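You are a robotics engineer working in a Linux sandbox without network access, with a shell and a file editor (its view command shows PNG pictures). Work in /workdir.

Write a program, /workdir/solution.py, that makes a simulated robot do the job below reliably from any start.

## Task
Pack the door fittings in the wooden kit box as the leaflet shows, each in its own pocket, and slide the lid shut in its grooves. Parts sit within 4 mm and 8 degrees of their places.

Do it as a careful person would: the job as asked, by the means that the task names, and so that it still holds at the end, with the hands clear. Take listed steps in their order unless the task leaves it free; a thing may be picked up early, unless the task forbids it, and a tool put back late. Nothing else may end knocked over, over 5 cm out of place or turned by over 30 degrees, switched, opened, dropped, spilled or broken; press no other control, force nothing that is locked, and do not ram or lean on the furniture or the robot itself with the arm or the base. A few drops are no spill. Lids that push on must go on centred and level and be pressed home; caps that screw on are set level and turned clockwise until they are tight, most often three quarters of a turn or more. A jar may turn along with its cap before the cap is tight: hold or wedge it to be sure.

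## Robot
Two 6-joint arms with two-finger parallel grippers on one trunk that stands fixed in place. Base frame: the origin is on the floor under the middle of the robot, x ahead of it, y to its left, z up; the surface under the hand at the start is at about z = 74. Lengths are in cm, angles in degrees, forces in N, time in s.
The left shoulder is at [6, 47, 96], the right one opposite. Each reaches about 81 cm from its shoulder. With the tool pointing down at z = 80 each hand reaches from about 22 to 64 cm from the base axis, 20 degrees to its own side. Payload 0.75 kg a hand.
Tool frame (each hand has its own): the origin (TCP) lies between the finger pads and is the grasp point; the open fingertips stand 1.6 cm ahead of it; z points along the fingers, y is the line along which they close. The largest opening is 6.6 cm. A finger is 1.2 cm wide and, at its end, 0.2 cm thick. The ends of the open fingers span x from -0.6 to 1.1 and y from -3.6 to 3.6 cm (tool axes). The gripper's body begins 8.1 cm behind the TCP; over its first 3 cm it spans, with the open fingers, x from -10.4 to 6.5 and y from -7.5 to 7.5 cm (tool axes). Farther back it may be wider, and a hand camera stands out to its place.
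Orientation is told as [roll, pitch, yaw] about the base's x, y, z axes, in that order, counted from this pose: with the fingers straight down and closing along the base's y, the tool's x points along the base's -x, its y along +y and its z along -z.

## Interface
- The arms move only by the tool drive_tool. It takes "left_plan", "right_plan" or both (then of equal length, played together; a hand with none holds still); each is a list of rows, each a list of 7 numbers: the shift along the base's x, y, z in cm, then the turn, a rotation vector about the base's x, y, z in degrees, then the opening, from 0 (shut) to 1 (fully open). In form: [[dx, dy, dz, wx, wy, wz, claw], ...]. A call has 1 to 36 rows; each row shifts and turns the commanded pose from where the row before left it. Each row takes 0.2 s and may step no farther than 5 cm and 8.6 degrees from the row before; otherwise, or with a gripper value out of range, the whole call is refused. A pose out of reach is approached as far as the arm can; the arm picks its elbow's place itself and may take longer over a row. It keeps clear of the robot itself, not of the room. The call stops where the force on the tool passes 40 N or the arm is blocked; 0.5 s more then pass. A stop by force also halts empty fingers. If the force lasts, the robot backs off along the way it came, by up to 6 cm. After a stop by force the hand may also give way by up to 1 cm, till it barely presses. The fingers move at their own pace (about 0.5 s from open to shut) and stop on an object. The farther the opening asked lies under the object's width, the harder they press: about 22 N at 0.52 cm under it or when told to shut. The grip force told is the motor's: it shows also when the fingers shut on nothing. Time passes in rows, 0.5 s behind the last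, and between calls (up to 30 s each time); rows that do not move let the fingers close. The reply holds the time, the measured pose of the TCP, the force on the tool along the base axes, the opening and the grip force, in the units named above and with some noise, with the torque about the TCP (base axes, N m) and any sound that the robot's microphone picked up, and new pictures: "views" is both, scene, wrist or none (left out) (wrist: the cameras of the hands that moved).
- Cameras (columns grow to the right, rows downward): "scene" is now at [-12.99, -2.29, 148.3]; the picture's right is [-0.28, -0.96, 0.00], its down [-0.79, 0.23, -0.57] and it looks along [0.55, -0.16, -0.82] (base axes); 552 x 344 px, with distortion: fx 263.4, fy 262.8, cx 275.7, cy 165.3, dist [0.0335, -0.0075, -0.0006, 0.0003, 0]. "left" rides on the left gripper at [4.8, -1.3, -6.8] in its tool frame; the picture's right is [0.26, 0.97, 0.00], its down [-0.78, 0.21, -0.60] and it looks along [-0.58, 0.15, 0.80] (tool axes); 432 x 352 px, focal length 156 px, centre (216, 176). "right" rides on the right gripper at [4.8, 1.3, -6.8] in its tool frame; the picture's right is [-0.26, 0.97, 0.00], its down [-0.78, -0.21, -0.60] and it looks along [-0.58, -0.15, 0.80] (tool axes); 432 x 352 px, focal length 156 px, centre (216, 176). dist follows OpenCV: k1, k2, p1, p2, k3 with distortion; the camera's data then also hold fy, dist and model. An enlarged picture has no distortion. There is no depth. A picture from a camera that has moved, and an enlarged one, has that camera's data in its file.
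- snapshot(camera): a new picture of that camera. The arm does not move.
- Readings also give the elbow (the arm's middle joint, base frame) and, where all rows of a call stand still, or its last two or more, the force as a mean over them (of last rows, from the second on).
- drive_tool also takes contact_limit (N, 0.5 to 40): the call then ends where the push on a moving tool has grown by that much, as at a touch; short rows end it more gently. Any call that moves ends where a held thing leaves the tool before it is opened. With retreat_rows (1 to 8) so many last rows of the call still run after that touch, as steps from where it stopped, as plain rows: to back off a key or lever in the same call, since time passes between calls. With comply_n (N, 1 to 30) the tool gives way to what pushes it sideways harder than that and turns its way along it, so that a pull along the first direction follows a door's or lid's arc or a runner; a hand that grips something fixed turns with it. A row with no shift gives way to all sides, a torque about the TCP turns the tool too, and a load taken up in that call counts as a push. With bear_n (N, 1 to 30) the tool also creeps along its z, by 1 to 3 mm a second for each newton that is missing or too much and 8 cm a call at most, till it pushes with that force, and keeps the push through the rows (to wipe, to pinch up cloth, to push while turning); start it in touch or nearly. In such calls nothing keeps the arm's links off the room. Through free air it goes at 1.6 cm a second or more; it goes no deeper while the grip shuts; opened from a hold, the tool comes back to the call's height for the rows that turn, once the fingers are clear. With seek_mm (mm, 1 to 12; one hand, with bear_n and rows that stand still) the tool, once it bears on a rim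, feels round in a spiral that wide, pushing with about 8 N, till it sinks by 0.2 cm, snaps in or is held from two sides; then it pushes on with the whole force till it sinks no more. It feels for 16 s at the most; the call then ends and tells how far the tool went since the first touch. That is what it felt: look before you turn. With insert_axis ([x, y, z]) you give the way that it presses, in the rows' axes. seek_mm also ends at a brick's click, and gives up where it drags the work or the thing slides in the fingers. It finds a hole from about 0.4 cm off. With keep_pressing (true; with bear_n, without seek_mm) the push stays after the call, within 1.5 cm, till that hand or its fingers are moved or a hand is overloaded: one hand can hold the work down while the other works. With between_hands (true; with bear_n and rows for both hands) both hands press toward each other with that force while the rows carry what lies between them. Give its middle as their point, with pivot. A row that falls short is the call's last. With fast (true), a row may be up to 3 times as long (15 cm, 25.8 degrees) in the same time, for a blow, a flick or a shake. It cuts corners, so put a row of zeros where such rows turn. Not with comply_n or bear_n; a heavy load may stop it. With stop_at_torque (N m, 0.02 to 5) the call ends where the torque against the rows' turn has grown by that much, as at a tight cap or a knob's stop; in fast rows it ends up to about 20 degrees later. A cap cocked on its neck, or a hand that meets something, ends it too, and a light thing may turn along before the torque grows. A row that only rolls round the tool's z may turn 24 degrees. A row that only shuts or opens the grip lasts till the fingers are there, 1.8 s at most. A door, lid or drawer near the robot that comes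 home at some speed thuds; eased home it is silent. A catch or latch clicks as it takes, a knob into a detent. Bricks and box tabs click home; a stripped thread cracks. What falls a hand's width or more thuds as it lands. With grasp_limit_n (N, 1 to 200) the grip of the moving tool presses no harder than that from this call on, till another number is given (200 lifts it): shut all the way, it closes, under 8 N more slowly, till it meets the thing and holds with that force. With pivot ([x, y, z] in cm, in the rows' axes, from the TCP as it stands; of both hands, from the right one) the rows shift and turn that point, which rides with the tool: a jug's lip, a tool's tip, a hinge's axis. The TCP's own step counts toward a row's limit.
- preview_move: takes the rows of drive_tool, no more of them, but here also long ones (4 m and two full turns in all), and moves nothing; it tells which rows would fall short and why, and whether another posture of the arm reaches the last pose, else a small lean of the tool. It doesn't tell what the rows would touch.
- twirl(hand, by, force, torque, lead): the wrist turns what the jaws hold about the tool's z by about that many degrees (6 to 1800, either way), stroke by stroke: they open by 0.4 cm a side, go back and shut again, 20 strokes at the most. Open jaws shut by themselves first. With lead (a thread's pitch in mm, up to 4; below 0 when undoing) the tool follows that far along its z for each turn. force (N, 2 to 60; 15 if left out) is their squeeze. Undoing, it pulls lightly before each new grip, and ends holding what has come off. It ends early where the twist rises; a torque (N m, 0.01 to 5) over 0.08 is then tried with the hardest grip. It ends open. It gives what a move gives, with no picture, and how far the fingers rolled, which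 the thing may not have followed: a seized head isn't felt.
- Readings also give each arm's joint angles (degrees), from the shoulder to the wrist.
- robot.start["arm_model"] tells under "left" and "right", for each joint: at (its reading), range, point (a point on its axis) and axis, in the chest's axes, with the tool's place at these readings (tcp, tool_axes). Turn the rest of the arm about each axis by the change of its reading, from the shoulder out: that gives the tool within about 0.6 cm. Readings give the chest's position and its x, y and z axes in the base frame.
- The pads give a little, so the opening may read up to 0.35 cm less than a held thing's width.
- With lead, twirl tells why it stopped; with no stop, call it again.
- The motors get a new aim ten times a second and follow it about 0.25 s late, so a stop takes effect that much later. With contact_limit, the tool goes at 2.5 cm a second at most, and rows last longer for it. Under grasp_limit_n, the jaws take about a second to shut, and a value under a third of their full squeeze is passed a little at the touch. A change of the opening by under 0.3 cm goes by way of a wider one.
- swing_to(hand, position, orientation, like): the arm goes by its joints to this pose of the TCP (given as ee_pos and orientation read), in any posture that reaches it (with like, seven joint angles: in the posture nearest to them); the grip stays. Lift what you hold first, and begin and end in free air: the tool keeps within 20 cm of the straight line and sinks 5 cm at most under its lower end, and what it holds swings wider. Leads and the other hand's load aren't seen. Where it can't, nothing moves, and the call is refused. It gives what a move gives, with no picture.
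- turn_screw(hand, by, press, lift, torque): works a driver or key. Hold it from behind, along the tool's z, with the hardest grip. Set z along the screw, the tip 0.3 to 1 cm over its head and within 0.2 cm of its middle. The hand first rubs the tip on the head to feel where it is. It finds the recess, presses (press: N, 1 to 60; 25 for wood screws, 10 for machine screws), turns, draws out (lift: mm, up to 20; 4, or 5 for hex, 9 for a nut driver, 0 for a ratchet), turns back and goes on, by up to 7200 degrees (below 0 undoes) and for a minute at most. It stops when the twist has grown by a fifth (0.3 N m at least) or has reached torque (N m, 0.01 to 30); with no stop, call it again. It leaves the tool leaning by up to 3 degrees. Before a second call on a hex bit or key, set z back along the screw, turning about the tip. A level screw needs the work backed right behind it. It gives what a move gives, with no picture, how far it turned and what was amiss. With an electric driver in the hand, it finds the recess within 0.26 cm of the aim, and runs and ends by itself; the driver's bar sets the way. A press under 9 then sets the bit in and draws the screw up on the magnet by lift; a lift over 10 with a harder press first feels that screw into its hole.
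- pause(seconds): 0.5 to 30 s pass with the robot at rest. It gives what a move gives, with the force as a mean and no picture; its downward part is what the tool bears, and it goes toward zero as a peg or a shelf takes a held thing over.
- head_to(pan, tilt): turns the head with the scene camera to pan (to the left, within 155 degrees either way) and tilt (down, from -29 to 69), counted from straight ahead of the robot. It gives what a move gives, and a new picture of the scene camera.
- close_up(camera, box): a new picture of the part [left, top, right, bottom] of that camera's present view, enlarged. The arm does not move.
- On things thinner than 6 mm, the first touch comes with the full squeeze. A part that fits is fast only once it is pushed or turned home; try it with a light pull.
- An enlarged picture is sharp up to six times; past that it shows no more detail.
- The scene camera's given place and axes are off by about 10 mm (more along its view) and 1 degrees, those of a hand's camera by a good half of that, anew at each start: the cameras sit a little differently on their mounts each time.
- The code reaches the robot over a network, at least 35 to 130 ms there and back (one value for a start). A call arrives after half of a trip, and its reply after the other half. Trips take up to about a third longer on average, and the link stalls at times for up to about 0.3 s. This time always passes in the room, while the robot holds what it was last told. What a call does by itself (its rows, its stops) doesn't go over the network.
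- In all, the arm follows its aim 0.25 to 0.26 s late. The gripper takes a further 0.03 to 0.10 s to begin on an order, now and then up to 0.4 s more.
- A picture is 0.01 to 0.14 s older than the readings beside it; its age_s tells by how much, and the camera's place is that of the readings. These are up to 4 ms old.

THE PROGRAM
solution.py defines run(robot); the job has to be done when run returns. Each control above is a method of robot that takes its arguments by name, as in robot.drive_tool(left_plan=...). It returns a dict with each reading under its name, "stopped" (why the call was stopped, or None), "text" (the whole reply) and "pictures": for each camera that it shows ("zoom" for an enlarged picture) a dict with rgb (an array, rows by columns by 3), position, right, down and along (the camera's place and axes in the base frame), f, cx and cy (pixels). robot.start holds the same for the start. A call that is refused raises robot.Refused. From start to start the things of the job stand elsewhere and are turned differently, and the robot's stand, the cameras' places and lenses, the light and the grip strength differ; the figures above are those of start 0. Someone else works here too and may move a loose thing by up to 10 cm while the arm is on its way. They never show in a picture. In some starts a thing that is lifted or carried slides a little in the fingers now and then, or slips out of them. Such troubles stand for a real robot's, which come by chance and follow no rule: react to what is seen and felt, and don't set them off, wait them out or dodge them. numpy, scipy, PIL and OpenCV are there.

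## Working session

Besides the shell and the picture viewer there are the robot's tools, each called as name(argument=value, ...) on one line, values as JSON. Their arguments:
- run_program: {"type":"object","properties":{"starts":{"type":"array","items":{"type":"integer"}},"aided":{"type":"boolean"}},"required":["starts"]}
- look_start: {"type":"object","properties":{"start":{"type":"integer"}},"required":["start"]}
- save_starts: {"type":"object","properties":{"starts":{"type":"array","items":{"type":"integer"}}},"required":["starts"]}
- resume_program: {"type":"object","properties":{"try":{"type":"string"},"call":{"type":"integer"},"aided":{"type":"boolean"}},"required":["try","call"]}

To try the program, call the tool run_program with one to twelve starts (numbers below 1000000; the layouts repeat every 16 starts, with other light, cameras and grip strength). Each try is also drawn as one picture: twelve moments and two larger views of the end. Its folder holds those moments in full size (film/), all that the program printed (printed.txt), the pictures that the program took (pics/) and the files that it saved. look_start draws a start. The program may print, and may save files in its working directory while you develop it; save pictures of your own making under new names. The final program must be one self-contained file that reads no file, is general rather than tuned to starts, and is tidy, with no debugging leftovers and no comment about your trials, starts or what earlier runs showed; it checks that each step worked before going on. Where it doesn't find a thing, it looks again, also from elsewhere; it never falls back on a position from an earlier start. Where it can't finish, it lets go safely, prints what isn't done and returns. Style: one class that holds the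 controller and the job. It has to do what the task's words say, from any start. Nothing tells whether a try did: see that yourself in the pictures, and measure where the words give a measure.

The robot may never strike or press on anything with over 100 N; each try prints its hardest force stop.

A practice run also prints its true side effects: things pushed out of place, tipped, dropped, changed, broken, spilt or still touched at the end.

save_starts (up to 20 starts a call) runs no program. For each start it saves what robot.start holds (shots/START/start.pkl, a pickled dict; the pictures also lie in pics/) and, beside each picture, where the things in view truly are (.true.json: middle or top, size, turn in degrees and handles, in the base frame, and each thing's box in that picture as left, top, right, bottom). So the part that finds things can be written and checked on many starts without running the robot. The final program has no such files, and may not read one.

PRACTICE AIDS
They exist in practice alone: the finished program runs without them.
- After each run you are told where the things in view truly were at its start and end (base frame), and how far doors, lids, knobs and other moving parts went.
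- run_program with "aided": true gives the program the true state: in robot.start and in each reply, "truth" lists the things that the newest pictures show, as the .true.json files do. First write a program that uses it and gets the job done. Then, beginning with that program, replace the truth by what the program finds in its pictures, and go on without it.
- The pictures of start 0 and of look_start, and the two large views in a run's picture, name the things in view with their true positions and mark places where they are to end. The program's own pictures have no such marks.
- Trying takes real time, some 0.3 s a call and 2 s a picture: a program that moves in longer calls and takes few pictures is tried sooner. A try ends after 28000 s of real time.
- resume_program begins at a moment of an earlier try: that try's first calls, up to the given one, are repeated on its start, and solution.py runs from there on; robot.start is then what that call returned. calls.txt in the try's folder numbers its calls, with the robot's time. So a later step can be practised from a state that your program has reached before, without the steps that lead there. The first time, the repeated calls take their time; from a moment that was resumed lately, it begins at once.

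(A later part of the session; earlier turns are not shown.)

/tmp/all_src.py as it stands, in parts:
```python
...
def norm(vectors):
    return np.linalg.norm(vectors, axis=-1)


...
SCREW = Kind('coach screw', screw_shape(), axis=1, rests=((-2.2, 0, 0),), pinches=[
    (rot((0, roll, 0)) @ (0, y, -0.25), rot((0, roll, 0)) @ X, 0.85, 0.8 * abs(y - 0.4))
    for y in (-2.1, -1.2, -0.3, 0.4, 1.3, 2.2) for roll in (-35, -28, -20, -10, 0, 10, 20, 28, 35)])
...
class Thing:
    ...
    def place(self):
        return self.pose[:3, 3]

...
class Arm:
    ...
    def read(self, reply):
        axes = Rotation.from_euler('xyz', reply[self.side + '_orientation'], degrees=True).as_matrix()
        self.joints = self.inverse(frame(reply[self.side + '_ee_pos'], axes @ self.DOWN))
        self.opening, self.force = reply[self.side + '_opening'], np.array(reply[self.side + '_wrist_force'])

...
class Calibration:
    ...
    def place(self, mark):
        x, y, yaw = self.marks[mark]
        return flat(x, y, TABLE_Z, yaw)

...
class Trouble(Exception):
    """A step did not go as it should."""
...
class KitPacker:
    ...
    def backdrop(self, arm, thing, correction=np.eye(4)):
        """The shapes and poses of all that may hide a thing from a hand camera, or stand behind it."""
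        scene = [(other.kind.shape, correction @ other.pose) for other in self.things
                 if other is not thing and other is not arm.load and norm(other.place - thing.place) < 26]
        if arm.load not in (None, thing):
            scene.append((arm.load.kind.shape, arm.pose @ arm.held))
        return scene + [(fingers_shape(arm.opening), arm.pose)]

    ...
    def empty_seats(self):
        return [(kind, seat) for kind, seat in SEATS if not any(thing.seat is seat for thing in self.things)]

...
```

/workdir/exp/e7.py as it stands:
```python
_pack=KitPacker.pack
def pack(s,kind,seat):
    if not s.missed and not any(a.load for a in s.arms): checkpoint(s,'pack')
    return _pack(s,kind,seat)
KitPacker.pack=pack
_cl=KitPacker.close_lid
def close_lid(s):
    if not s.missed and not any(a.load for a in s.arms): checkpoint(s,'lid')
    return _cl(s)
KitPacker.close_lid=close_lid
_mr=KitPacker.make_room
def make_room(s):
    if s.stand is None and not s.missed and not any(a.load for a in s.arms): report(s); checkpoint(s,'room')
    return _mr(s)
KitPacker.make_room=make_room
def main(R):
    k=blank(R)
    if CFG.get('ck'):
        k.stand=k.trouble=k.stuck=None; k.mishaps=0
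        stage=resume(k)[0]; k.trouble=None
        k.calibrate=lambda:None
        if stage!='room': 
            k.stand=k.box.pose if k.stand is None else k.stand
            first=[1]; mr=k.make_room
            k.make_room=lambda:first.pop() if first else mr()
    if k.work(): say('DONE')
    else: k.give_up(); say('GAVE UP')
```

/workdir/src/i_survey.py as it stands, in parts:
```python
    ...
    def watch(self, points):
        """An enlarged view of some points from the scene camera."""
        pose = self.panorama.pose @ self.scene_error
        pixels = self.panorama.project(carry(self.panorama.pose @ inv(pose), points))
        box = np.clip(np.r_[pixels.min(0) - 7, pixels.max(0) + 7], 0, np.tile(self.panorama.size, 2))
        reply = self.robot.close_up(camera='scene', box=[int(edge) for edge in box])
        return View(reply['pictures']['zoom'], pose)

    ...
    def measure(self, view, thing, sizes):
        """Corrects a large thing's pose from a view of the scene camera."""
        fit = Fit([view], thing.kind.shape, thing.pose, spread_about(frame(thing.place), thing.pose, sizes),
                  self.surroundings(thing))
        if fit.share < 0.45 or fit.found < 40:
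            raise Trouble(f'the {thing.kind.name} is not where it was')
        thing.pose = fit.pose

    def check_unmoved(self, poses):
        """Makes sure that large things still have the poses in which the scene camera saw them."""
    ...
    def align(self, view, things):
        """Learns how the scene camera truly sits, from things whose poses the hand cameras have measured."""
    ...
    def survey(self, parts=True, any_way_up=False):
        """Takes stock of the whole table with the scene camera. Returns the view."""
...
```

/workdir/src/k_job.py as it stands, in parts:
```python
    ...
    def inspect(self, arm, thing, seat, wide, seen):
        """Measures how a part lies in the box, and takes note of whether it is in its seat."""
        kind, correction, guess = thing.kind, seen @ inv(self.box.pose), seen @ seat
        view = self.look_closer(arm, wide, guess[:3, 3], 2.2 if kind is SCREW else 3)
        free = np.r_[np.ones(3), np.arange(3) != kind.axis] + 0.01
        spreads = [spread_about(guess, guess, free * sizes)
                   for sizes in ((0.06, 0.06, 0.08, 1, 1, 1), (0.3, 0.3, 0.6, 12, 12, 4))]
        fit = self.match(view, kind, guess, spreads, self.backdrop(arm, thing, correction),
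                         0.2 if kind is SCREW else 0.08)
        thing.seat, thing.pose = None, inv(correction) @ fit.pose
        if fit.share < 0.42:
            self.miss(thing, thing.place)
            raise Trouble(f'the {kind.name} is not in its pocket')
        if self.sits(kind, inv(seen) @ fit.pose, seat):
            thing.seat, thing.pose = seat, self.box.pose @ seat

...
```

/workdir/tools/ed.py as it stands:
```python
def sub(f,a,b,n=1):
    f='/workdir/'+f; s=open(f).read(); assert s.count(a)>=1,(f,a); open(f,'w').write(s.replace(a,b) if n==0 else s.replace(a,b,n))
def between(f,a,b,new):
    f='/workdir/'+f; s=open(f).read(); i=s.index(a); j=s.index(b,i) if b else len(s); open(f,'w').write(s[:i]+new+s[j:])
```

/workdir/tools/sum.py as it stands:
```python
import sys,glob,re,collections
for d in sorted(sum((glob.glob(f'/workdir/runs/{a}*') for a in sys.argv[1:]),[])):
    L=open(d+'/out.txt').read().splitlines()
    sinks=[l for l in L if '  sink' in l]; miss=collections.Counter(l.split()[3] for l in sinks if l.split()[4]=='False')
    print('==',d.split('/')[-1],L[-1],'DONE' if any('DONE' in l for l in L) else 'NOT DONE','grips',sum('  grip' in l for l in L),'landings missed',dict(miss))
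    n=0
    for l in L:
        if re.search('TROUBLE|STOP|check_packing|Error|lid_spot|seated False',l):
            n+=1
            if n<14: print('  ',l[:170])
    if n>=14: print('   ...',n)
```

run_program(starts=[2,4,3,5], aided=true)

```text
start 2: the program ran to its end; ended at 911 s after 245 calls; force stops 0; side effects: none; picture: runs/025_start2/film.png
truly, at the start (base frame, cm): wooden kit box middle [64.5, -10.9, 77.4], turned -96.0 degrees; sliding lid middle [40.7, -15.9, 75.2], turned -91.0 degrees; wall spacer middle [48.2, 18.9, 75.9], turned -108.0 degrees; wall spacer middle [35.4, 23.9, 75.9], turned 99.0 degrees; wall spacer middle [38.7, 4.1, 75.9], turned -113.0 degrees; wall spacer middle [44.9, 24.5, 75.9], turned 102.0 degrees; coach screw middle [68.3, 16.7, 74.6], turned 72.0 degrees; coach screw middle [58.2, 19.2, 76.0], turned -90.0 degrees; coach screw middle [47.9, 10.7, 74.6], turned 154.0 degrees; coach screw middle [55.5, 26.5, 74.6], turned -85.0 degrees; track stop middle [60.2, -33.1, 75.8], turned 96.0 degrees; track stop middle [41.9, -36.4, 75.8], turned 17.0 degrees; anti-jump disc middle [49.6, -39.5, 74.9], turned 95.0 degrees; anti-jump disc middle [44.7, -48.6, 74.9], turned -152.0 degrees; floor guide middle [71.9, -33.5, 75.7], turned -50.0 degrees; wax pot middle [65.7, -36.9, 76.3], turned -20.0 degrees
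truly, at the end (base frame, cm): wooden kit box middle [64.5, -10.9, 77.4], turned -96.0 degrees; sliding lid middle [40.7, -15.9, 75.2], turned -91.0 degrees; wall spacer middle [48.2, 18.9, 75.9], turned -108.0 degrees; wall spacer middle [35.4, 23.9, 75.9], turned 99.0 degrees; wall spacer middle [38.7, 4.1, 75.9], turned -113.0 degrees; wall spacer middle [44.9, 24.5, 75.9], turned 102.0 degrees; coach screw middle [68.3, 16.7, 74.6], turned 72.0 degrees; coach screw middle [58.2, 19.2, 76.0], turned -90.0 degrees; coach screw middle [47.9, 10.7, 74.6], turned 154.0 degrees; coach screw middle [55.5, 26.5, 74.6], turned -85.0 degrees; track stop middle [60.2, -33.1, 75.8], turned 96.0 degrees; track stop middle [41.9, -36.4, 75.8], turned 17.0 degrees; anti-jump disc middle [49.6, -39.5, 74.9], turned 95.0 degrees; anti-jump disc middle [44.7, -48.6, 74.9], turned -152.0 degrees; floor guide middle [71.9, -33.5, 75.7], turned -50.0 degrees; wax pot middle [65.7, -36.9, 76.3], turned -20.0 degrees
Not done: a coach screw is not in its pocket, a coach screw is not in its pocket, a coach screw is not in its pocket, a coach screw is not in its pocket, a floor guide is not in its pocket, a anti-jump disc is not in its pocket, a anti-jump disc is not in its pocket, a track stop is not in its pocket, a track stop is not in its pocket, a wax pot is not in its pocket, a wall spacer is not in its pocket, a wall spacer is not in its pocket, a wall spacer is not in its pocket, a wall spacer is not in its pocket, the lid is not shut. Last trouble: the box is not where it was.

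start 4: the program ran to its end; ended at 916 s after 245 calls; force stops 0; side effects: none; picture: runs/025_start4/film.png
truly, at the start (base frame, cm): wooden kit box middle [58.9, -8.4, 77.4], turned -89.0 degrees; sliding lid middle [37.5, -2.8, 75.2], turned -85.0 degrees; wall spacer middle [38.0, 28.8, 75.9], turned 13.0 degrees; wall spacer middle [37.5, 17.8, 75.9], turned 102.0 degrees; wall spacer middle [39.4, 24.0, 75.9], turned -131.0 degrees; wall spacer middle [42.2, 16.4, 75.9], turned 99.0 degrees; coach screw middle [46.4, 24.8, 74.6], turned -177.0 degrees; coach screw middle [53.2, 24.2, 76.0], turned -90.0 degrees; coach screw middle [63.0, 25.5, 74.6], turned 41.0 degrees; coach screw middle [61.4, 14.7, 74.6], turned -72.0 degrees; track stop middle [54.7, -36.0, 75.8], turned -92.0 degrees; track stop middle [38.7, -26.6, 75.8], turned -10.0 degrees; anti-jump disc middle [35.9, -37.9, 74.9], turned -142.0 degrees; anti-jump disc middle [46.0, -34.9, 74.9], turned 55.0 degrees; floor guide middle [49.7, -41.5, 75.7], turned -164.0 degrees; wax pot middle [56.5, -27.6, 76.3], turned -65.0 degrees
truly, at the end (base frame, cm): wooden kit box middle [58.9, -8.4, 77.4], turned -89.0 degrees; sliding lid middle [37.5, -2.8, 75.2], turned -85.0 degrees; wall spacer middle [38.0, 28.8, 75.9], turned 13.0 degrees; wall spacer middle [37.5, 17.8, 75.9], turned 102.0 degrees; wall spacer middle [39.4, 24.0, 75.9], turned -131.0 degrees; wall spacer middle [42.2, 16.4, 75.9], turned 99.0 degrees; coach screw middle [46.4, 24.8, 74.6], turned -177.0 degrees; coach screw middle [53.2, 24.2, 76.0], turned -90.0 degrees; coach screw middle [63.0, 25.5, 74.6], turned 41.0 degrees; coach screw middle [61.4, 14.7, 74.6], turned -72.0 degrees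; track stop middle [54.7, -36.0, 75.8], turned -92.0 degrees; track stop middle [38.7, -26.6, 75.8], turned -10.0 degrees; anti-jump disc middle [35.9, -37.9, 74.9], turned -142.0 degrees; anti-jump disc middle [46.0, -34.9, 74.9], turned 55.0 degrees; floor guide middle [49.7, -41.5, 75.7], turned -164.0 degrees; wax pot middle [56.5, -27.6, 76.3], turned -65.0 degrees
Not done: a coach screw is not in its pocket, a coach screw is not in its pocket, a coach screw is not in its pocket, a coach screw is not in its pocket, a floor guide is not in its pocket, a anti-jump disc is not in its pocket, a anti-jump disc is not in its pocket, a track stop is not in its pocket, a track stop is not in its pocket, a wax pot is not in its pocket, a wall spacer is not in its pocket, a wall spacer is not in its pocket, a wall spacer is not in its pocket, a wall spacer is not in its pocket, the lid is not shut. Last trouble: the box is not where it was.

start 3: the program ran to its end; ended at 849 s after 467 calls; force stops 0; side effects: none; picture: runs/025_start3/film.png
truly, at the start (base frame, cm): wooden kit box middle [55.8, 0.7, 77.4], turned -93.0 degrees; sliding lid middle [34.6, -1.1, 75.2], turned -88.0 degrees; wall spacer middle [40.5, 21.2, 75.9], turned -8.0 degrees; wall spacer middle [63.7, 24.4, 75.9], turned -110.0 degrees; wall spacer middle [31.4, 27.9, 75.9], turned 32.0 degrees; wall spacer middle [29.1, 19.8, 75.9], turned -144.0 degrees; coach screw middle [48.3, 32.5, 76.0], turned -89.0 degrees; coach screw middle [48.4, 29.1, 76.0], turned -89.0 degrees; coach screw middle [44.1, 37.3, 74.6], turned -90.0 degrees; coach screw middle [39.0, 30.1, 74.6], turned -85.0 degrees; track stop middle [33.9, -25.4, 75.8], turned 30.0 degrees;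 track stop middle [39.9, -24.6, 75.8], turned -73.0 degrees; anti-jump disc middle [55.2, -24.8, 74.9], turned 11.0 degrees; anti-jump disc middle [43.8, -36.8, 74.9], turned 167.0 degrees; floor guide middle [29.7, -39.5, 75.7], turned 84.0 degrees; wax pot middle [47.0, -24.5, 76.3], turned 132.0 degrees
truly, at the end (base frame, cm): wooden kit box middle [46.8, -6.2, 77.4], turned -88.0 degrees; sliding lid middle [46.4, -6.2, 80.8], turned 92.0 degrees; wall spacer middle [51.9, 5.2, 76.5], turned -145.0 degrees; wall spacer middle [52.4, -8.7, 76.5], turned -60.0 degrees; wall spacer middle [52.2, -4.0, 76.5], turned 8.0 degrees; wall spacer middle [52.1, 0.6, 76.5], turned 150.0 degrees; coach screw middle [43.1, -2.9, 76.0], turned -88.0 degrees; coach screw middle [42.8, 5.4, 76.0], turned -88.0 degrees; track stop middle [47.4, -16.2, 76.4], turned 92.0 degrees; track stop middle [47.2, -9.0, 76.4], turned -88.0 degrees; anti-jump disc middle [41.6, -7.6, 76.1], turned 32.0 degrees; anti-jump disc middle [41.8, -12.7, 76.1], turned -161.0 degrees; floor guide middle [42.0, -17.6, 76.3], turned -89.0 degrees; wax pot middle [52.5, -16.1, 76.9], turned -165.0 degrees; nylon wheel middle [29.0, -90.5, 74.9], turned -90.0 degrees

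start 5: the program ran to its end; ended at 884 s after 253 calls; force stops 0; side effects: none; picture: runs/025_start5/film.png
truly, at the start (base frame, cm): wooden kit box middle [60.8, -4.8, 77.4], turned -89.0 degrees; sliding lid middle [36.1, -5.8, 75.2], turned -90.0 degrees; wall spacer middle [34.7, 22.0, 75.9], turned -60.0 degrees; wall spacer middle [35.0, 14.2, 75.9], turned -79.0 degrees; wall spacer middle [29.8, 13.8, 75.9], turned -129.0 degrees; wall spacer middle [39.5, 28.0, 75.9], turned 141.0 degrees; coach screw middle [62.1, 27.7, 74.6], turned -160.0 degrees; coach screw middle [32.1, 29.9, 74.6], turned 103.0 degrees; coach screw middle [57.6, 16.7, 74.6], turned 141.0 degrees; coach screw middle [39.4, 19.3, 74.6], turned 0.0 degrees; track stop middle [40.3, -27.3, 75.8], turned 11.0 degrees; track stop middle [70.5, -31.9, 75.8], turned 34.0 degrees; anti-jump disc middle [54.7, -24.8, 74.9], turned -60.0 degrees; anti-jump disc middle [69.3, -47.5, 74.9], turned 97.0 degrees; floor guide middle [31.4, -35.2, 75.7], turned 4.0 degrees; wax pot middle [59.3, -37.8, 76.3], turned -177.0 degrees
truly, at the end (base frame, cm): wooden kit box middle [60.8, -4.8, 77.4], turned -89.0 degrees; sliding lid middle [36.1, -5.8, 75.2], turned -90.0 degrees; wall spacer middle [34.7, 22.0, 75.9], turned -60.0 degrees; wall spacer middle [35.0, 14.2, 75.9], turned -79.0 degrees; wall spacer middle [29.8, 13.8, 75.9], turned -129.0 degrees; wall spacer middle [39.5, 28.0, 75.9], turned 141.0 degrees; coach screw middle [62.1, 27.7, 74.6], turned -160.0 degrees; coach screw middle [32.1, 29.9, 74.6], turned 103.0 degrees; coach screw middle [57.6, 16.7, 74.6], turned 141.0 degrees; coach screw middle [39.4, 19.3, 74.6], turned 0.0 degrees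; track stop middle [40.3, -27.3, 75.8], turned 11.0 degrees; track stop middle [70.5, -31.9, 75.8], turned 34.0 degrees; anti-jump disc middle [54.7, -24.8, 74.9], turned -60.0 degrees; anti-jump disc middle [69.3, -47.5, 74.9], turned 97.0 degrees; floor guide middle [31.4, -35.2, 75.7], turned 4.0 degrees; wax pot middle [59.3, -37.8, 76.3], turned -177.0 degrees
Not done: a coach screw is not in its pocket, a coach screw is not in its pocket, a coach screw is not in its pocket, a coach screw is not in its pocket, a floor guide is not in its pocket, a anti-jump disc is not in its pocket, a anti-jump disc is not in its pocket, a track stop is not in its pocket, a track stop is not in its pocket, a wax pot is not in its pocket, a wall spacer is not in its pocket, a wall spacer is not in its pocket, a wall spacer is not in its pocket, a wall spacer is not in its pocket, the lid is not shut. Last trouble: the lid is not where it was.
```

```bash
cd /workdir; grep -B3 -m2 TROUBLE runs/025_start2/out.txt | cut -c1-150; grep -B3 -m2 TROUBLE runs/025_start5/out.txt | cut -c1-150; python3 tools/sum.py 025_start3; grep -E '  sink|  sits' runs/025_start3/out.txt | cut -c1-175
```

```text
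[23 90]     fit 023_042_lid 1.00 313 [-0.09 -0.    0.05 -0.   -0.05  0.02]
[24 90]     fit 024_043_fingers 0.95 390 [-0.02 -0.   -0.02  0.27 -0.03  0.05]
[26 98]     fit 026_044_box 0.36 326 [-0.08  0.01  0.   -0.   -0.    0.4 ]
[26 98] TROUBLE the box is not where it was in ['persist', 'calibrate', 'check_unmoved', 'measure']
--
[54 211]     fit 054_293_lid 1.00 353 [-0.03  0.05  0.05  0.08 -0.08  0.01]
[55 211]     fit 055_294_fingers 0.95 388 [-0.02 -0.01 -0.02  0.3  -0.01  0.03]
[57 220]     fit 057_295_box 0.37 331 [-0.01 -0.01  0.   -0.   -0.   -0.17]
[57 220] TROUBLE the box is not where it was in ['persist', 'calibrate', 'check_unmoved', 'measure']
[24 87]     fit 024_041_fingers 0.92 350 [-0.02 -0.03 -0.13  0.33  0.04  0.19]
[26 95]     fit 026_042_box 0.52 471 [ 0.04  0.01 -0.    0.    0.    0.1 ]
[27 95]     fit 027_043_lid 0.44 230 [-0.02  0.43 -0.    0.    0.   -0.01]
[27 95] TROUBLE the lid is not where it was in ['persist', 'calibrate', 'check_unmoved', 'measure']
--
[56 204]     fit 056_311_fingers 0.90 341 [-0.02 -0.04 -0.12  0.33  0.06  0.19]
[58 213]     fit 058_312_box 0.53 473 [ 0.04  0.01 -0.    0.    0.    0.1 ]
[59 213]     fit 059_313_lid 0.43 226 [-0.03 -0.01 -0.    0.    0.   -0.01]
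[59 213] TROUBLE the lid is not where it was in ['persist', 'calibrate', 'check_unmoved', 'measure']
== 025_start3 [467 849] END real 1283 cpu 99 DONE grips 22 landings missed {'screw': 1, 'guide': 11, 'disc': 1, 'stop': 4, 'spacer': 3}
   [32 99]   lid_spot [ 28.5 -37. ] -84 inland 7.2 room 0.8
   [41 138]   lid_spot [ 28.5 -37. ] -84 inland 7.2 room 0.8
   [50 159]   lid_spot [ 28.5 -37. ] -84 inland 7.2 room 0.8
   [187 399]   inspect floor guide seated False TRUE [ 0.09  0.09 -0.05] yaw 0 tilt 0
   [205 421]   inspect floor guide seated False TRUE [-0.01 -0.01 -0.05] yaw 0 tilt 0
   [436 781]   check_packing empty 0 TRUE-OFF ['coach screw [-0.12  0.03  0.  ] tilt 30']
[85 235]   sink screw True 3 hover [0.04 0.01] end [ 0.34 -0.04  0.01  0.48 -0.31  0.26] rim 0.71 lift 0.0 [0.41, 0.1] Fz -5.4 tilt 3
[87 236]   sits True [0.01 0.14 0.  ] 0
[91 241]   sits True [ 0.07 -0.1   0.01] 0
[102 264]   sink screw False 3 hover [0.09 0.22] end [ 0.35 -0.36  0.44 -0.62 -0.53  0.11] rim 0.71 lift 0.0 [0.06, -0.01] Fz -2.7 tilt 2
[107 273]   sink screw True 3 hover [-0.09 -0.09] end [ 0.09 -0.11  0.28 -0.59 -0.05 -0.05] rim 0.71 lift 0.0 [0.2, 0.12] Fz -5.6 tilt 2
[109 274]   sits True [ 0.09 -0.04  0.23] 0
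[113 278]   sits True [-0.02 -0.11 -0.04] 1
[125 301]   sink screw True 4 hover [0.17 0.25] end [ 0.18 -0.16  0.14 -0.53 -0.73 -0.01] rim 0.71 lift 0.0 [0.48, 0.27, -0.02] Fz -3.4 tilt 2
[127 302]   sits True [ 0.08 -0.1   0.08] 0
[131 306]   sits True [ 0.07 -0.12  0.03] 0
[143 329]   sink screw True 4 hover [-0.02 -0.02] end [ 0.25 -0.16 -0.01 -0.28 -0.64 -0.  ] rim 0.71 lift 0.0 [0.45, 0.24, 0.1] Fz -5.8 tilt 0
[145 330]   sits False [ 0.01 -0.05  0.37] 6
[152 341]   sink screw True 3 hover [-0.04 -0.05] end [ 0.15  0.03  0.07 -0.36  0.14 -0.4 ] rim 0.71 lift 0.0 [0.5, 0.02] Fz -4.9 tilt 2
[154 342]   sits True [-0.03 -0.09  0.08] 0
[158 346]   sits True [ 0.04 -0.11 -0.  ] 1
[170 380]   sink guide False 1 hover [-0.27 -0.07] end [ 0.09  0.15  1.35  0.2  -0.31  0.02] rim 1.35 lift 0.0 [] Fz 9.0 tilt 1
[173 384]   sink guide False 1 hover [ 0.12 -0.12] end [ 0.02  0.16  1.34  0.12 -0.26 -0.09] rim 1.35 lift 0.0 [] Fz 11.0 tilt 1
[176 388]   sink guide False 1 hover [-0.1 -0. ] end [ 0.23  0.34  1.43  0.45 -0.44 -0.22] rim 1.35 lift 0.0 [] Fz 5.6 tilt 1
[181 394]   sink guide True 3 hover [-0.01  0.1 ] end [ 0.11 -0.04  0.09 -0.09 -0.12  0.13] rim 1.35 lift 0.0 [1.09, 0.72] Fz 4.1 tilt 0
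[183 395]   sits True [0.06 0.08 0.11] 0
[187 399]   sits False [0.13 0.23 0.52] 2
[199 416]   sink guide True 4 hover [-0.04 -0.18] end [ 0.03  0.01  0.    0.21  0.09 -0.27] rim 1.35 lift 0.0 [1.11, 0.76, 0.15] Fz 7.3 tilt 1
[201 417]   sits True [-0.02  0.    0.04] 1
[205 421]   sits False [0.05 0.11 0.55] 3
[214 435]   sink guide False 1 hover [-0.08 -0.21] end [ 0.15  0.15  1.37  0.62 -0.57  0.24] rim 1.35 lift 0.0 [] Fz 10.8 tilt 0
[217 440]   sink guide False 1 hover [-0.07  0.04] end [ 0.11  0.03  1.34  0.28 -0.27 -0.2 ] rim 1.35 lift 0.0 [] Fz 9.7 tilt 1
[220 444]   sink guide False 1 hover [ 0.03 -0.12] end [ 0.09  0.19  1.32  0.08 -0.11 -0.13] rim 1.35 lift 0.0 [] Fz 14.5 tilt 2
[223 449]   sink guide False 1 hover [-0.1  -0.01] end [ 0.02  0.08  1.29  0.01 -0.23  0.16] rim 1.35 lift 0.0 [] Fz 11.6 tilt 4
[226 453]   sink guide False 1 hover [-0.02 -0.11] end [ 0.07  0.12  1.38  0.02 -0.44 -0.3 ] rim 1.35 lift 0.0 [] Fz 7.2 tilt 1
[229 458]   sink guide False 1 hover [0.08 0.18] end [-0.    0.06  1.33  0.12 -0.46 -0.16] rim 1.35 lift 0.0 [] Fz 6.9 tilt 2
[232 463]   sink guide False 1 hover [-0.05  0.01] end [ 0.02 -0.09  1.33 -0.21  0.29 -0.01] rim 1.35 lift 0.0 [] Fz 10.6 tilt 3
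[236 468]   sink guide False 2 hover [-0.08 -0.13] end [-0.06  0.15  1.1   0.38  0.29  0.21] rim 1.35 lift 0.0 [0.07] Fz 12.8 tilt 6
[242 476]   sink guide True 4 hover [ 0.11 -0.01] end [ 0.1   0.19  0.01 -0.14  0.37 -0.16] rim 1.35 lift 0.0 [1.1, 0.77, 0.17] Fz 7.0 tilt 3
[244 476]   sits True [-0.08  0.02  0.05] 0
[248 481]   sits True [-0.03  0.07  0.01] 0
[258 499]   sink disc False 2 hover [-0.21 -0.09] end [ 0.1   0.13  0.64  0.32 -0.3   0.04] rim 0.78 lift 0.0 [0.01] Fz 10.8 tilt 0
[262 504]   sink disc True 2 hover [0.08 0.08] end [ 0.07 -0.04 -0.01  0.05 -0.29 -0.07] rim 0.78 lift 0.0 [0.46] Fz 7.7 tilt 0
[264 505]   sits True [ 0.05  0.06 -0.05] 0
[268 509]   sits True [ 0.06  0.06 -0.03] 0
[278 528]   sink disc True 2 hover [-0.18  0.04] end [ 0.08 -0.04  0.13  0.14 -0.05  0.12] rim 0.78 lift 0.0 [0.49] Fz 4.5 tilt 0
[280 528]   sits True [0.04 0.08 0.1 ] 0
[284 533]   sits True [ 0.04  0.06 -0.04] 0
[295 552]   sink stop True 3 hover [-0.05  0.06] end [ 0.08 -0.02 -0.01 -0.02 -0.11  0.02] rim 1.35 lift 0.0 [1.07, 0.52] Fz 1.9 tilt 0
[297 553]   sits True [ 0.06  0.05 -0.08] 0
[301 557]   sits True [ 0.06  0.04 -0.13] 0
[311 582]   sink stop False 2 hover [-0.35  0.01] end [ 0.16  0.09  1.27  0.46 -0.1   0.49] rim 1.35 lift 0.0 [0.0] Fz 11.2 tilt 0
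[314 587]   sink stop False 1 hover [-0.03  0.04] end [ 0.12 -0.11  1.32  0.15  0.16 -0.23] rim 1.35 lift 0.0 [] Fz 8.0 tilt 0
[317 592]   sink stop False 1 hover [ 0.18 -0.09] end [-0.08  0.08  1.29  0.15 -0.25  0.17] rim 1.35 lift 0.0 [] Fz 5.6 tilt 0
[321 597]   sink stop False 2 hover [-0.11  0.1 ] end [ 0.11 -0.02  1.18 -0.14 -0.27  0.27] rim 1.35 lift 0.0 [0.07] Fz 11.4 tilt 2
[326 603]   sink stop True 3 hover [-0.22 -0.22] end [-0.03  0.02 -0.13 -0.29  0.25  0.08] rim 1.35 lift 0.0 [1.2, 0.64] Fz 3.8 tilt 1
[328 604]   sits True [-0.02 -0.03 -0.11] 0
[332 608]   sits True [ 0.05  0.03 -0.06] 0
[343 627]   sink pot True 3 hover [-0.34  0.15] end [ 0.1  -0.05 -0.01  0.14 -0.15 -0.1 ] rim 1.35 lift 0.0 [1.08, 0.44] Fz 7.3 tilt 0
[345 628]   sits True [ 0.02  0.1  -0.03] 0
[349 632]   sits True [ 0.01  0.1  -0.06] 0
[359 661]   sink spacer False 1 hover [-0.15 -0.04] end [ 0.13  0.04  1.28  0.35 -0.31  0.48] rim 1.36 lift 0.0 [] Fz 5.9 tilt 0
[364 667]   sink spacer True 3 hover [0.11 0.07] end [-0.01  0.03 -0.03  0.09  0.22 -0.12] rim 1.36 lift 0.0 [1.01, 0.46] Fz 5.8 tilt 0
[366 668]   sits True [-0.02 -0.03 -0.04] 0
[370 672]   sits True [-0.02 -0.02 -0.05] 0
[383 694]   sink spacer True 3 hover [-0.11  0.01] end [-0.06  0.03 -0.02  0.08  0.53  0.14] rim 1.36 lift 0.0 [1.08, 0.44] Fz 6.4 tilt 0
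[385 694]   sits True [-0.08 -0.07 -0.06] 0
[389 699]   sits True [-0.01 -0.07 -0.12] 1
[400 719]   sink spacer True 3 hover [-0.08 -0.13] end [-0.08  0.1  -0.1   0.19  0.25  0.05] rim 1.36 lift 0.0 [1.03, 0.59] Fz 3.6 tilt 1
[402 720]   sits True [-0.05  0.08  0.08] 1
[406 724]   sits True [ 0.04 -0.08 -0.15] 3
[419 758]   sink spacer False 1 hover [-0.13  0.12] end [ 0.13 -0.18  1.29 -0.48  0.08  0.26] rim 1.36 lift 0.0 [] Fz 4.2 tilt 0
[423 764]   sink spacer False 2 hover [0.03 0.12] end [ 0.14 -0.14  1.23 -0.3   0.07  0.38] rim 1.36 lift 0.0 [0.01] Fz 5.6 tilt 1
[428 770]   sink spacer True 3 hover [-0.04 -0.04] end [-0.03 -0.02  0.09 -0.36  0.05 -0.17] rim 1.36 lift 0.0 [0.88, 0.41] Fz 5.6 tilt 0
[430 770]   sits True [-0.   -0.01  0.13] 0
[434 775]   sits True [-0.02  0.01 -0.06] 0
[436 781]   sits True [0.03 0.05 0.04] 0
[436 781]   sits True [0.05 0.03 0.01] 0
[436 781]   sits True [0.03 0.04 0.02] 0
[436 781]   sits True [0.06 0.02 0.01] 0
[436 781]   sits True [0.06 0.04 0.03] 0
[436 781]   sits True [-0.06 -0.03 -0.02] 0
[436 781]   sits True [ 0.02 -0.   -0.  ] 0
[436 781]   sits True [-0.03 -0.03 -0.02] 0
[436 781]   sits True [-0.02 -0.01 -0.01] 0
[436 781]   sits True [-0.08 -0.06 -0.02] 0
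[436 781]   sits True [0.03 0.01 0.  ] 0
[436 781]   sits True [-0.02 -0.01 -0.  ] 0
[436 781]   sits True [ 0.05  0.01 -0.  ] 0
[436 781]   sits True [-0.02  0.02  0.01] 0
```

```bash
cd /workdir; grep -E 'fit (187|205|248)_' runs/025_start3/out.txt | cut -c1-110; T=$(grep -E 'fit 187_.*guide' runs/025_start3/out.txt | awk '{print $4}'); set -- $T; G=1.3 python3 tools/fitv.py 3 0.9 025_start3:$1! 025_start3:$1 025_start3:$2
python3 - <<'E'
exec(open('/workdir/tools/ed.py').read())
between('src/j_handling.py',"        rough = {thing: pose for thing, pose in rough.items() if","        self.survey()\n","""        for thing, mark in marks:
            thing.pose = calibration.place(mark)
        rough = {thing: pose for thing, pose in rough.items() if sighted.count(thing) > 2}
        self.align(overview, rough.items())
        for thing in rough:
            self.check_unmoved(thing)
""")
between('src/i_survey.py',"    def check_unmoved","    def align(self",'''    def check_unmoved(self, thing):
        """Makes sure with the scene camera that a large thing still stands where it did."""
        pose, corners = thing.pose, thing.corners
        self.measure(self.watch(corners), thing, (0.6, 0.6, 0.1, 0.2, 0.2, 2))
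        moved, thing.pose = norm(thing.corners - corners).max(), pose
        if moved > 0.4:
            raise Trouble(f'the {thing.kind.name} has been moved')

''')
between('src/l_closing.py',"        undone = [",None,'''        kinds = [kind for kind, _ in self.empty_seats()]
        lacking = ', '.join(f'{kinds.count(kind)} x {kind.name}' for kind in dict.fromkeys(kinds)) or 'nothing'
        print(f'Not done: the lid is not shut. Still to be packed: {lacking}. Last trouble: {self.trouble}.')
''')
E
```

```text
[187 399]     fit 187_246_guide 0.69 107 [ 0.06 -0.06 -0.02 -0.48 -0.34  0.05]
[187 399]     fit 187_247_guide 0.83 129 [ 0.23 -0.13  0.52 -1.23 -2.19 -0.04]
[205 421]     fit 205_260_guide 0.71 99 [ 0.   -0.02  0.01 -1.38  0.09  0.21]
[205 421]     fit 205_261_guide 0.80 114 [ 0.11 -0.05  0.55 -1.39 -3.04 -0.11]
[248 481]     fit 248_297_guide 0.78 166 [ 0.07  0.03  0.01 -0.49 -0.28 -0.71]
[248 481]     fit 248_298_guide 0.77 164 [ 0.1   0.03  0.03 -0.49  0.32 -0.68]
```

View /tmp/a.png

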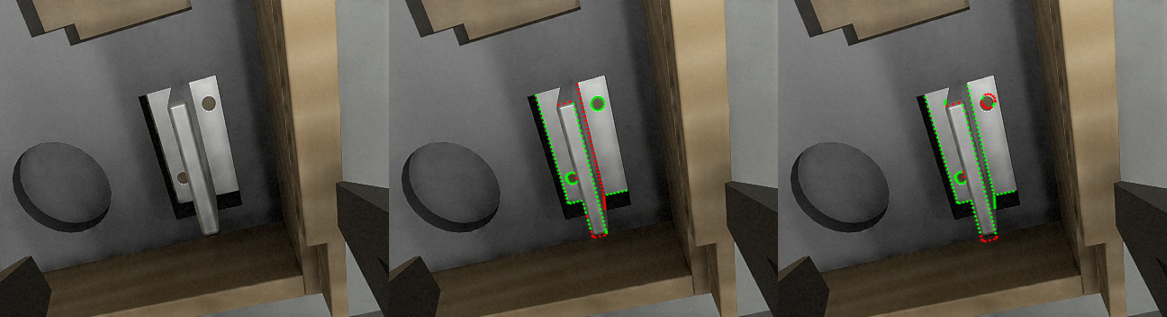

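```bash
cd /workdir; python3 - <<'E'
exec(open('/workdir/tools/ed.py').read())
sub('src/k_job.py',"self.backdrop(arm, thing, correction),\n                         0.2 if kind is SCREW else 0.08)","self.backdrop(arm, thing, correction), lead=0.2)")
E
python3 tools/build.py exp/dev.py exp/e7.py; tail -qn1 runs/025_*/out.txt; stat -c '%y %n' runs/025_*/out.txt; du -sh runs; df -h /workdir | tail -1
```

```text
2389 lines
[245 911] END real 1158 cpu 289
[467 849] END real 1283 cpu 99
[245 916] END real 1182 cpu 316
[253 884] END real 1137 cpu 288
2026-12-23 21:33:14.085995703 +0000 runs/025_start2/out.txt
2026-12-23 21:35:19.905990053 +0000 runs/025_start3/out.txt
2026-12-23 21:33:38.633994601 +0000 runs/025_start4/out.txt
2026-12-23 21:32:53.026289227 +0000 runs/025_start5/out.txt
4.0G	runs
/dev/vda        252G  5.6G   76G   7% /
```

run_program(starts=[2,4,5,7,8,9], aided=true)

```text
start 2: the program ran to its end; ended at 1500 s after 779 calls; force stops 0; side effects: none; picture: runs/026_start2/film.png
truly, at the start (base frame, cm): wooden kit box middle [64.5, -10.9, 77.4], turned -96.0 degrees; sliding lid middle [40.7, -15.9, 75.2], turned -91.0 degrees; wall spacer middle [48.2, 18.9, 75.9], turned -108.0 degrees; wall spacer middle [35.4, 23.9, 75.9], turned 99.0 degrees; wall spacer middle [38.7, 4.1, 75.9], turned -113.0 degrees; wall spacer middle [44.9, 24.5, 75.9], turned 102.0 degrees; coach screw middle [68.3, 16.7, 74.6], turned 72.0 degrees; coach screw middle [58.2, 19.2, 76.0], turned -90.0 degrees; coach screw middle [47.9, 10.7, 74.6], turned 154.0 degrees; coach screw middle [55.5, 26.5, 74.6], turned -85.0 degrees; track stop middle [60.2, -33.1, 75.8], turned 96.0 degrees; track stop middle [41.9, -36.4, 75.8], turned 17.0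 degrees; anti-jump disc middle [49.6, -39.5, 74.9], turned 95.0 degrees; anti-jump disc middle [44.7, -48.6, 74.9], turned -152.0 degrees; floor guide middle [71.9, -33.5, 75.7], turned -50.0 degrees; wax pot middle [65.7, -36.9, 76.3], turned -20.0 degrees
truly, at the end (base frame, cm): wooden kit box middle [46.7, -6.3, 77.4], turned -91.0 degrees; sliding lid middle [46.3, -6.3, 80.8], turned -91.0 degrees; wall spacer middle [52.2, 0.2, 76.5], turned -150.0 degrees; wall spacer middle [52.4, 4.7, 76.5], turned -45.0 degrees; wall spacer middle [52.2, -4.4, 76.5], turned -151.0 degrees; wall spacer middle [52.1, -9.1, 76.5], turned 42.0 degrees; coach screw middle [43.2, -3.0, 76.0], turned -91.0 degrees; coach screw middle [43.1, 5.6, 76.0], turned -91.0 degrees; coach screw middle [43.1, -0.1, 76.0], turned -91.0 degrees; coach screw middle [43.1, 2.6, 76.0], turned -91.0 degrees; track stop middle [46.8, -9.1, 76.4], turned -91.0 degrees; track stop middle [46.7, -16.3, 76.4], turned 89.0 degrees; anti-jump disc middle [41.4, -12.6, 76.1], turned 91.0 degrees; anti-jump disc middle [41.4, -7.5, 76.1], turned -144.0 degrees; floor guide middle [41.4, -17.6, 76.3], turned -91.0 degrees

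start 4: the program ran to its end; ended at 755 s after 388 calls; force stops 0; side effects: none; picture: runs/026_start4/film.png
truly, at the start (base frame, cm): wooden kit box middle [58.9, -8.4, 77.4], turned -89.0 degrees; sliding lid middle [37.5, -2.8, 75.2], turned -85.0 degrees; wall spacer middle [38.0, 28.8, 75.9], turned 13.0 degrees; wall spacer middle [37.5, 17.8, 75.9], turned 102.0 degrees; wall spacer middle [39.4, 24.0, 75.9], turned -131.0 degrees; wall spacer middle [42.2, 16.4, 75.9], turned 99.0 degrees; coach screw middle [46.4, 24.8, 74.6], turned -177.0 degrees; coach screw middle [53.2, 24.2, 76.0], turned -90.0 degrees; coach screw middle [63.0, 25.5, 74.6], turned 41.0 degrees; coach screw middle [61.4, 14.7, 74.6], turned -72.0 degrees; track stop middle [54.7, -36.0, 75.8], turned -92.0 degrees; track stop middle [38.7, -26.6, 75.8], turned -10.0 degrees; anti-jump disc middle [35.9, -37.9, 74.9], turned -142.0 degrees; anti-jump disc middle [46.0, -34.9, 74.9], turned 55.0 degrees; floor guide middle [49.7, -41.5, 75.7], turned -164.0 degrees; wax pot middle [56.5, -27.6, 76.3], turned -65.0 degrees
truly, at the end (base frame, cm): wooden kit box middle [47.3, -7.6, 77.4], turned -88.0 degrees; sliding lid middle [46.9, -7.5, 80.8], turned -88.0 degrees; wall spacer middle [52.5, -0.9, 76.5], turned -11.0 degrees; wall spacer middle [52.7, -5.3, 76.5], turned 105.0 degrees; wall spacer middle [52.3, 3.7, 76.5], turned 95.0 degrees; wall spacer middle [52.8, -10.0, 76.5], turned 38.0 degrees; track stop middle [47.7, -17.5, 76.4], turned 92.0 degrees; track stop middle [47.5, -10.3, 76.4], turned -88.0 degrees; wax pot middle [52.8, -17.4, 76.9], turned -3.0 degrees

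start 5: the program ran to its end; ended at 793 s after 423 calls; force stops 0; side effects: none; picture: runs/026_start5/film.png
truly, at the start (base frame, cm): wooden kit box middle [60.8, -4.8, 77.4], turned -89.0 degrees; sliding lid middle [36.1, -5.8, 75.2], turned -90.0 degrees; wall spacer middle [34.7, 22.0, 75.9], turned -60.0 degrees; wall spacer middle [35.0, 14.2, 75.9], turned -79.0 degrees; wall spacer middle [29.8, 13.8, 75.9], turned -129.0 degrees; wall spacer middle [39.5, 28.0, 75.9], turned 141.0 degrees; coach screw middle [62.1, 27.7, 74.6], turned -160.0 degrees; coach screw middle [32.1, 29.9, 74.6], turned 103.0 degrees; coach screw middle [57.6, 16.7, 74.6], turned 141.0 degrees; coach screw middle [39.4, 19.3, 74.6], turned 0.0 degrees; track stop middle [40.3, -27.3, 75.8], turned 11.0 degrees; track stop middle [70.5, -31.9, 75.8], turned 34.0 degrees; anti-jump disc middle [54.7, -24.8, 74.9], turned -60.0 degrees; anti-jump disc middle [69.3, -47.5, 74.9], turned 97.0 degrees; floor guide middle [31.4, -35.2, 75.7], turned 4.0 degrees; wax pot middle [59.3, -37.8, 76.3], turned -177.0 degrees
truly, at the end (base frame, cm): wooden kit box middle [46.7, -7.8, 77.4], turned -89.0 degrees; sliding lid middle [46.3, -7.8, 80.8], turned -89.0 degrees; wall spacer middle [52.1, -1.1, 76.5], turned -102.0 degrees; wall spacer middle [52.2, -5.8, 76.5], turned -104.0 degrees; wall spacer middle [52.2, -10.3, 76.5], turned 164.0 degrees; coach screw middle [42.9, 3.9, 76.0], turned -89.0 degrees; coach screw middle [42.9, -1.6, 76.0], turned -89.0 degrees; coach screw middle [43.0, -4.4, 76.0], turned -90.0 degrees; coach screw middle [43.0, 1.1, 76.0], turned -89.0 degrees; track stop middle [46.9, -10.5, 76.4], turned -89.0 degrees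; track stop middle [47.1, -17.7, 76.4], turned 91.0 degrees; anti-jump disc middle [41.4, -9.1, 76.1], turned -33.0 degrees; floor guide middle [41.7, -19.2, 76.3], turned -89.0 degrees; wax pot middle [52.1, -17.8, 76.9], turned -93.0 degrees

start 7: the program ran to its end; ended at 673 s after 346 calls; force stops 0; side effects: none; picture: runs/026_start7/film.png
truly, at the start (base frame, cm): wooden kit box middle [58.0, 6.4, 77.4], turned -87.0 degrees; sliding lid middle [35.6, 1.2, 75.2], turned -89.0 degrees; wall spacer middle [30.9, 39.8, 75.9], turned -24.0 degrees; wall spacer middle [34.7, 28.6, 75.9], turned 160.0 degrees; wall spacer middle [33.5, 21.2, 75.9], turned 99.0 degrees; wall spacer middle [39.7, 38.4, 75.9], turned 169.0 degrees; coach screw middle [63.4, 30.8, 74.6], turned 143.0 degrees; coach screw middle [52.2, 41.4, 74.6], turned 82.0 degrees; coach screw middle [40.6, 29.7, 74.6], turned 175.0 degrees; coach screw middle [42.4, 42.8, 74.6], turned -86.0 degrees; track stop middle [56.3, -15.3, 75.8], turned 52.0 degrees; track stop middle [63.8, -18.8, 75.8], turned 162.0 degrees; anti-jump disc middle [49.0, -33.3, 74.9], turned -35.0 degrees; anti-jump disc middle [35.3, -22.4, 74.9], turned 7.0 degrees; floor guide middle [46.6, -17.5, 75.7], turned -179.0 degrees; wax pot middle [41.3, -26.3, 76.3], turned 165.0 degrees
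truly, at the end (base frame, cm): wooden kit box middle [46.6, -7.2, 77.4], turned -86.0 degrees; sliding lid middle [46.2, -7.2, 80.8], turned -86.0 degrees; wall spacer middle [52.2, -9.4, 76.5], turned -126.0 degrees; wall spacer middle [51.6, -0.2, 76.5], turned 138.0 degrees; wall spacer middle [51.3, 4.4, 76.5], turned -40.0 degrees; wall spacer middle [51.9, -4.7, 76.5], turned 135.0 degrees; coach screw middle [42.1, 4.3, 76.0], turned -86.0 degrees; coach screw middle [42.6, -1.3, 76.0], turned -86.0 degrees; coach screw middle [42.8, -4.1, 76.0], turned -86.0 degrees; track stop middle [47.0, -9.9, 76.4], turned -87.0 degrees; track stop middle [47.4, -17.1, 76.4], turned 94.0 degrees; anti-jump disc middle [41.7, -13.9, 76.1], turned 3.0 degrees; anti-jump disc middle [41.3, -8.7, 76.1], turned 12.0 degrees; floor guide middle [42.2, -18.8, 76.3], turned 95.0 degrees; wax pot middle [52.6, -16.8, 76.9], turned -110.0 degrees

start 8: the program ran to its end; ended at 1370 s after 777 calls; force stops 0; side effects: none; picture: runs/026_start8/film.png
truly, at the start (base frame, cm): wooden kit box middle [59.0, -6.5, 77.4], turned -85.0 degrees; sliding lid middle [37.2, -4.0, 75.2], turned -91.0 degrees; wall spacer middle [33.6, 16.6, 75.9], turned -40.0 degrees; wall spacer middle [71.1, 20.9, 75.9], turned 149.0 degrees; wall spacer middle [45.4, 18.4, 75.9], turned -1.0 degrees; wall spacer middle [39.9, 19.2, 75.9], turned -46.0 degrees; coach screw middle [29.1, 19.5, 74.6], turned 1.0 degrees; coach screw middle [64.7, 16.9, 74.6], turned 28.0 degrees; coach screw middle [46.3, 29.2, 74.6], turned 166.0 degrees; coach screw middle [33.0, 28.5, 74.6], turned -168.0 degrees; track stop middle [31.0, -23.4, 75.8], turned 19.0 degrees; track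 stop middle [69.3, -44.9, 75.8], turned 50.0 degrees; anti-jump disc middle [43.7, -28.5, 74.9], turned -30.0 degrees; anti-jump disc middle [46.2, -34.8, 74.9], turned 140.0 degrees; floor guide middle [64.1, -28.5, 75.7], turned -45.0 degrees; wax pot middle [28.9, -38.3, 76.3], turned 108.0 degrees
truly, at the end (base frame, cm): wooden kit box middle [46.6, -8.5, 77.4], turned -85.0 degrees; sliding lid middle [32.2, -42.6, 75.2], turned -90.0 degrees; wall spacer middle [52.0, -6.0, 76.5], turned -51.0 degrees; wall spacer middle [52.4, -10.6, 76.5], turned -163.0 degrees; wall spacer middle [51.5, -1.5, 76.5], turned -22.0 degrees; wall spacer middle [51.1, 3.2, 76.5], turned -176.0 degrees; coach screw middle [42.0, 2.9, 76.0], turned -85.0 degrees; coach screw middle [42.8, -5.4, 76.0], turned -85.0 degrees; coach screw middle [42.4, -2.8, 76.0], turned -85.0 degrees; coach screw middle [42.2, 0.2, 76.0], turned -85.0 degrees; track stop middle [47.1, -11.1, 76.4], turned -85.0 degrees; track stop middle [47.8, -18.3, 76.4], turned 95.0 degrees; anti-jump disc middle [41.4, -10.2, 76.1], turned -10.0 degrees; anti-jump disc middle [42.0, -15.2, 76.1], turned 175.0 degrees; floor guide middle [42.5, -20.2, 76.3], turned -85.0 degrees; wax pot middle [52.9, -18.1, 76.9], turned 176.0 degrees
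Not done: the lid is not shut. Still to be packed: nothing. Last trouble: the box does not come along.

start 9: the program ran to its end; ended at 712 s after 384 calls; force stops 0; side effects: none; picture: runs/026_start9/film.png
truly, at the start (base frame, cm): wooden kit box middle [58.2, 7.2, 77.4], turned -92.0 degrees; sliding lid middle [36.7, 5.4, 75.2], turned -90.0 degrees; wall spacer middle [30.9, 37.7, 75.9], turned 80.0 degrees; wall spacer middle [32.4, 31.0, 75.9], turned -169.0 degrees; wall spacer middle [64.1, 25.8, 75.9], turned -176.0 degrees; wall spacer middle [44.1, 37.8, 75.9], turned -133.0 degrees; coach screw middle [53.0, 40.0, 76.0], turned -92.0 degrees; coach screw middle [60.0, 38.9, 74.6], turned -171.0 degrees; coach screw middle [42.2, 25.7, 74.6], turned -44.0 degrees; coach screw middle [63.1, 31.2, 74.6], turned 79.0 degrees; track stop middle [72.9, -17.4, 75.8], turned -11.0 degrees; track stop middle [45.0, -19.6, 75.8], turned -51.0 degrees; anti-jump disc middle [55.3, -12.2, 74.9], turned -39.0 degrees; anti-jump disc middle [61.0, -31.5, 74.9], turned 88.0 degrees; floor guide middle [56.8, -22.0, 75.7], turned 39.0 degrees; wax pot middle [44.5, -32.0, 76.3], turned -101.0 degrees
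truly, at the end (base frame, cm): wooden kit box middle [46.1, -1.3, 77.4], turned -87.0 degrees; sliding lid middle [45.3, -0.8, 81.5], turned -85.0 degrees; wall spacer middle [50.8, 10.2, 76.5], turned -50.0 degrees; wall spacer middle [51.1, 5.6, 76.5], turned 167.0 degrees; wall spacer middle [51.4, 1.0, 76.5], turned -156.0 degrees; wall spacer middle [51.7, -3.6, 76.5], turned 157.0 degrees; track stop middle [46.4, -4.1, 76.4], turned -87.0 degrees; wax pot middle [52.0, -11.0, 76.9], turned -38.0 degrees
```

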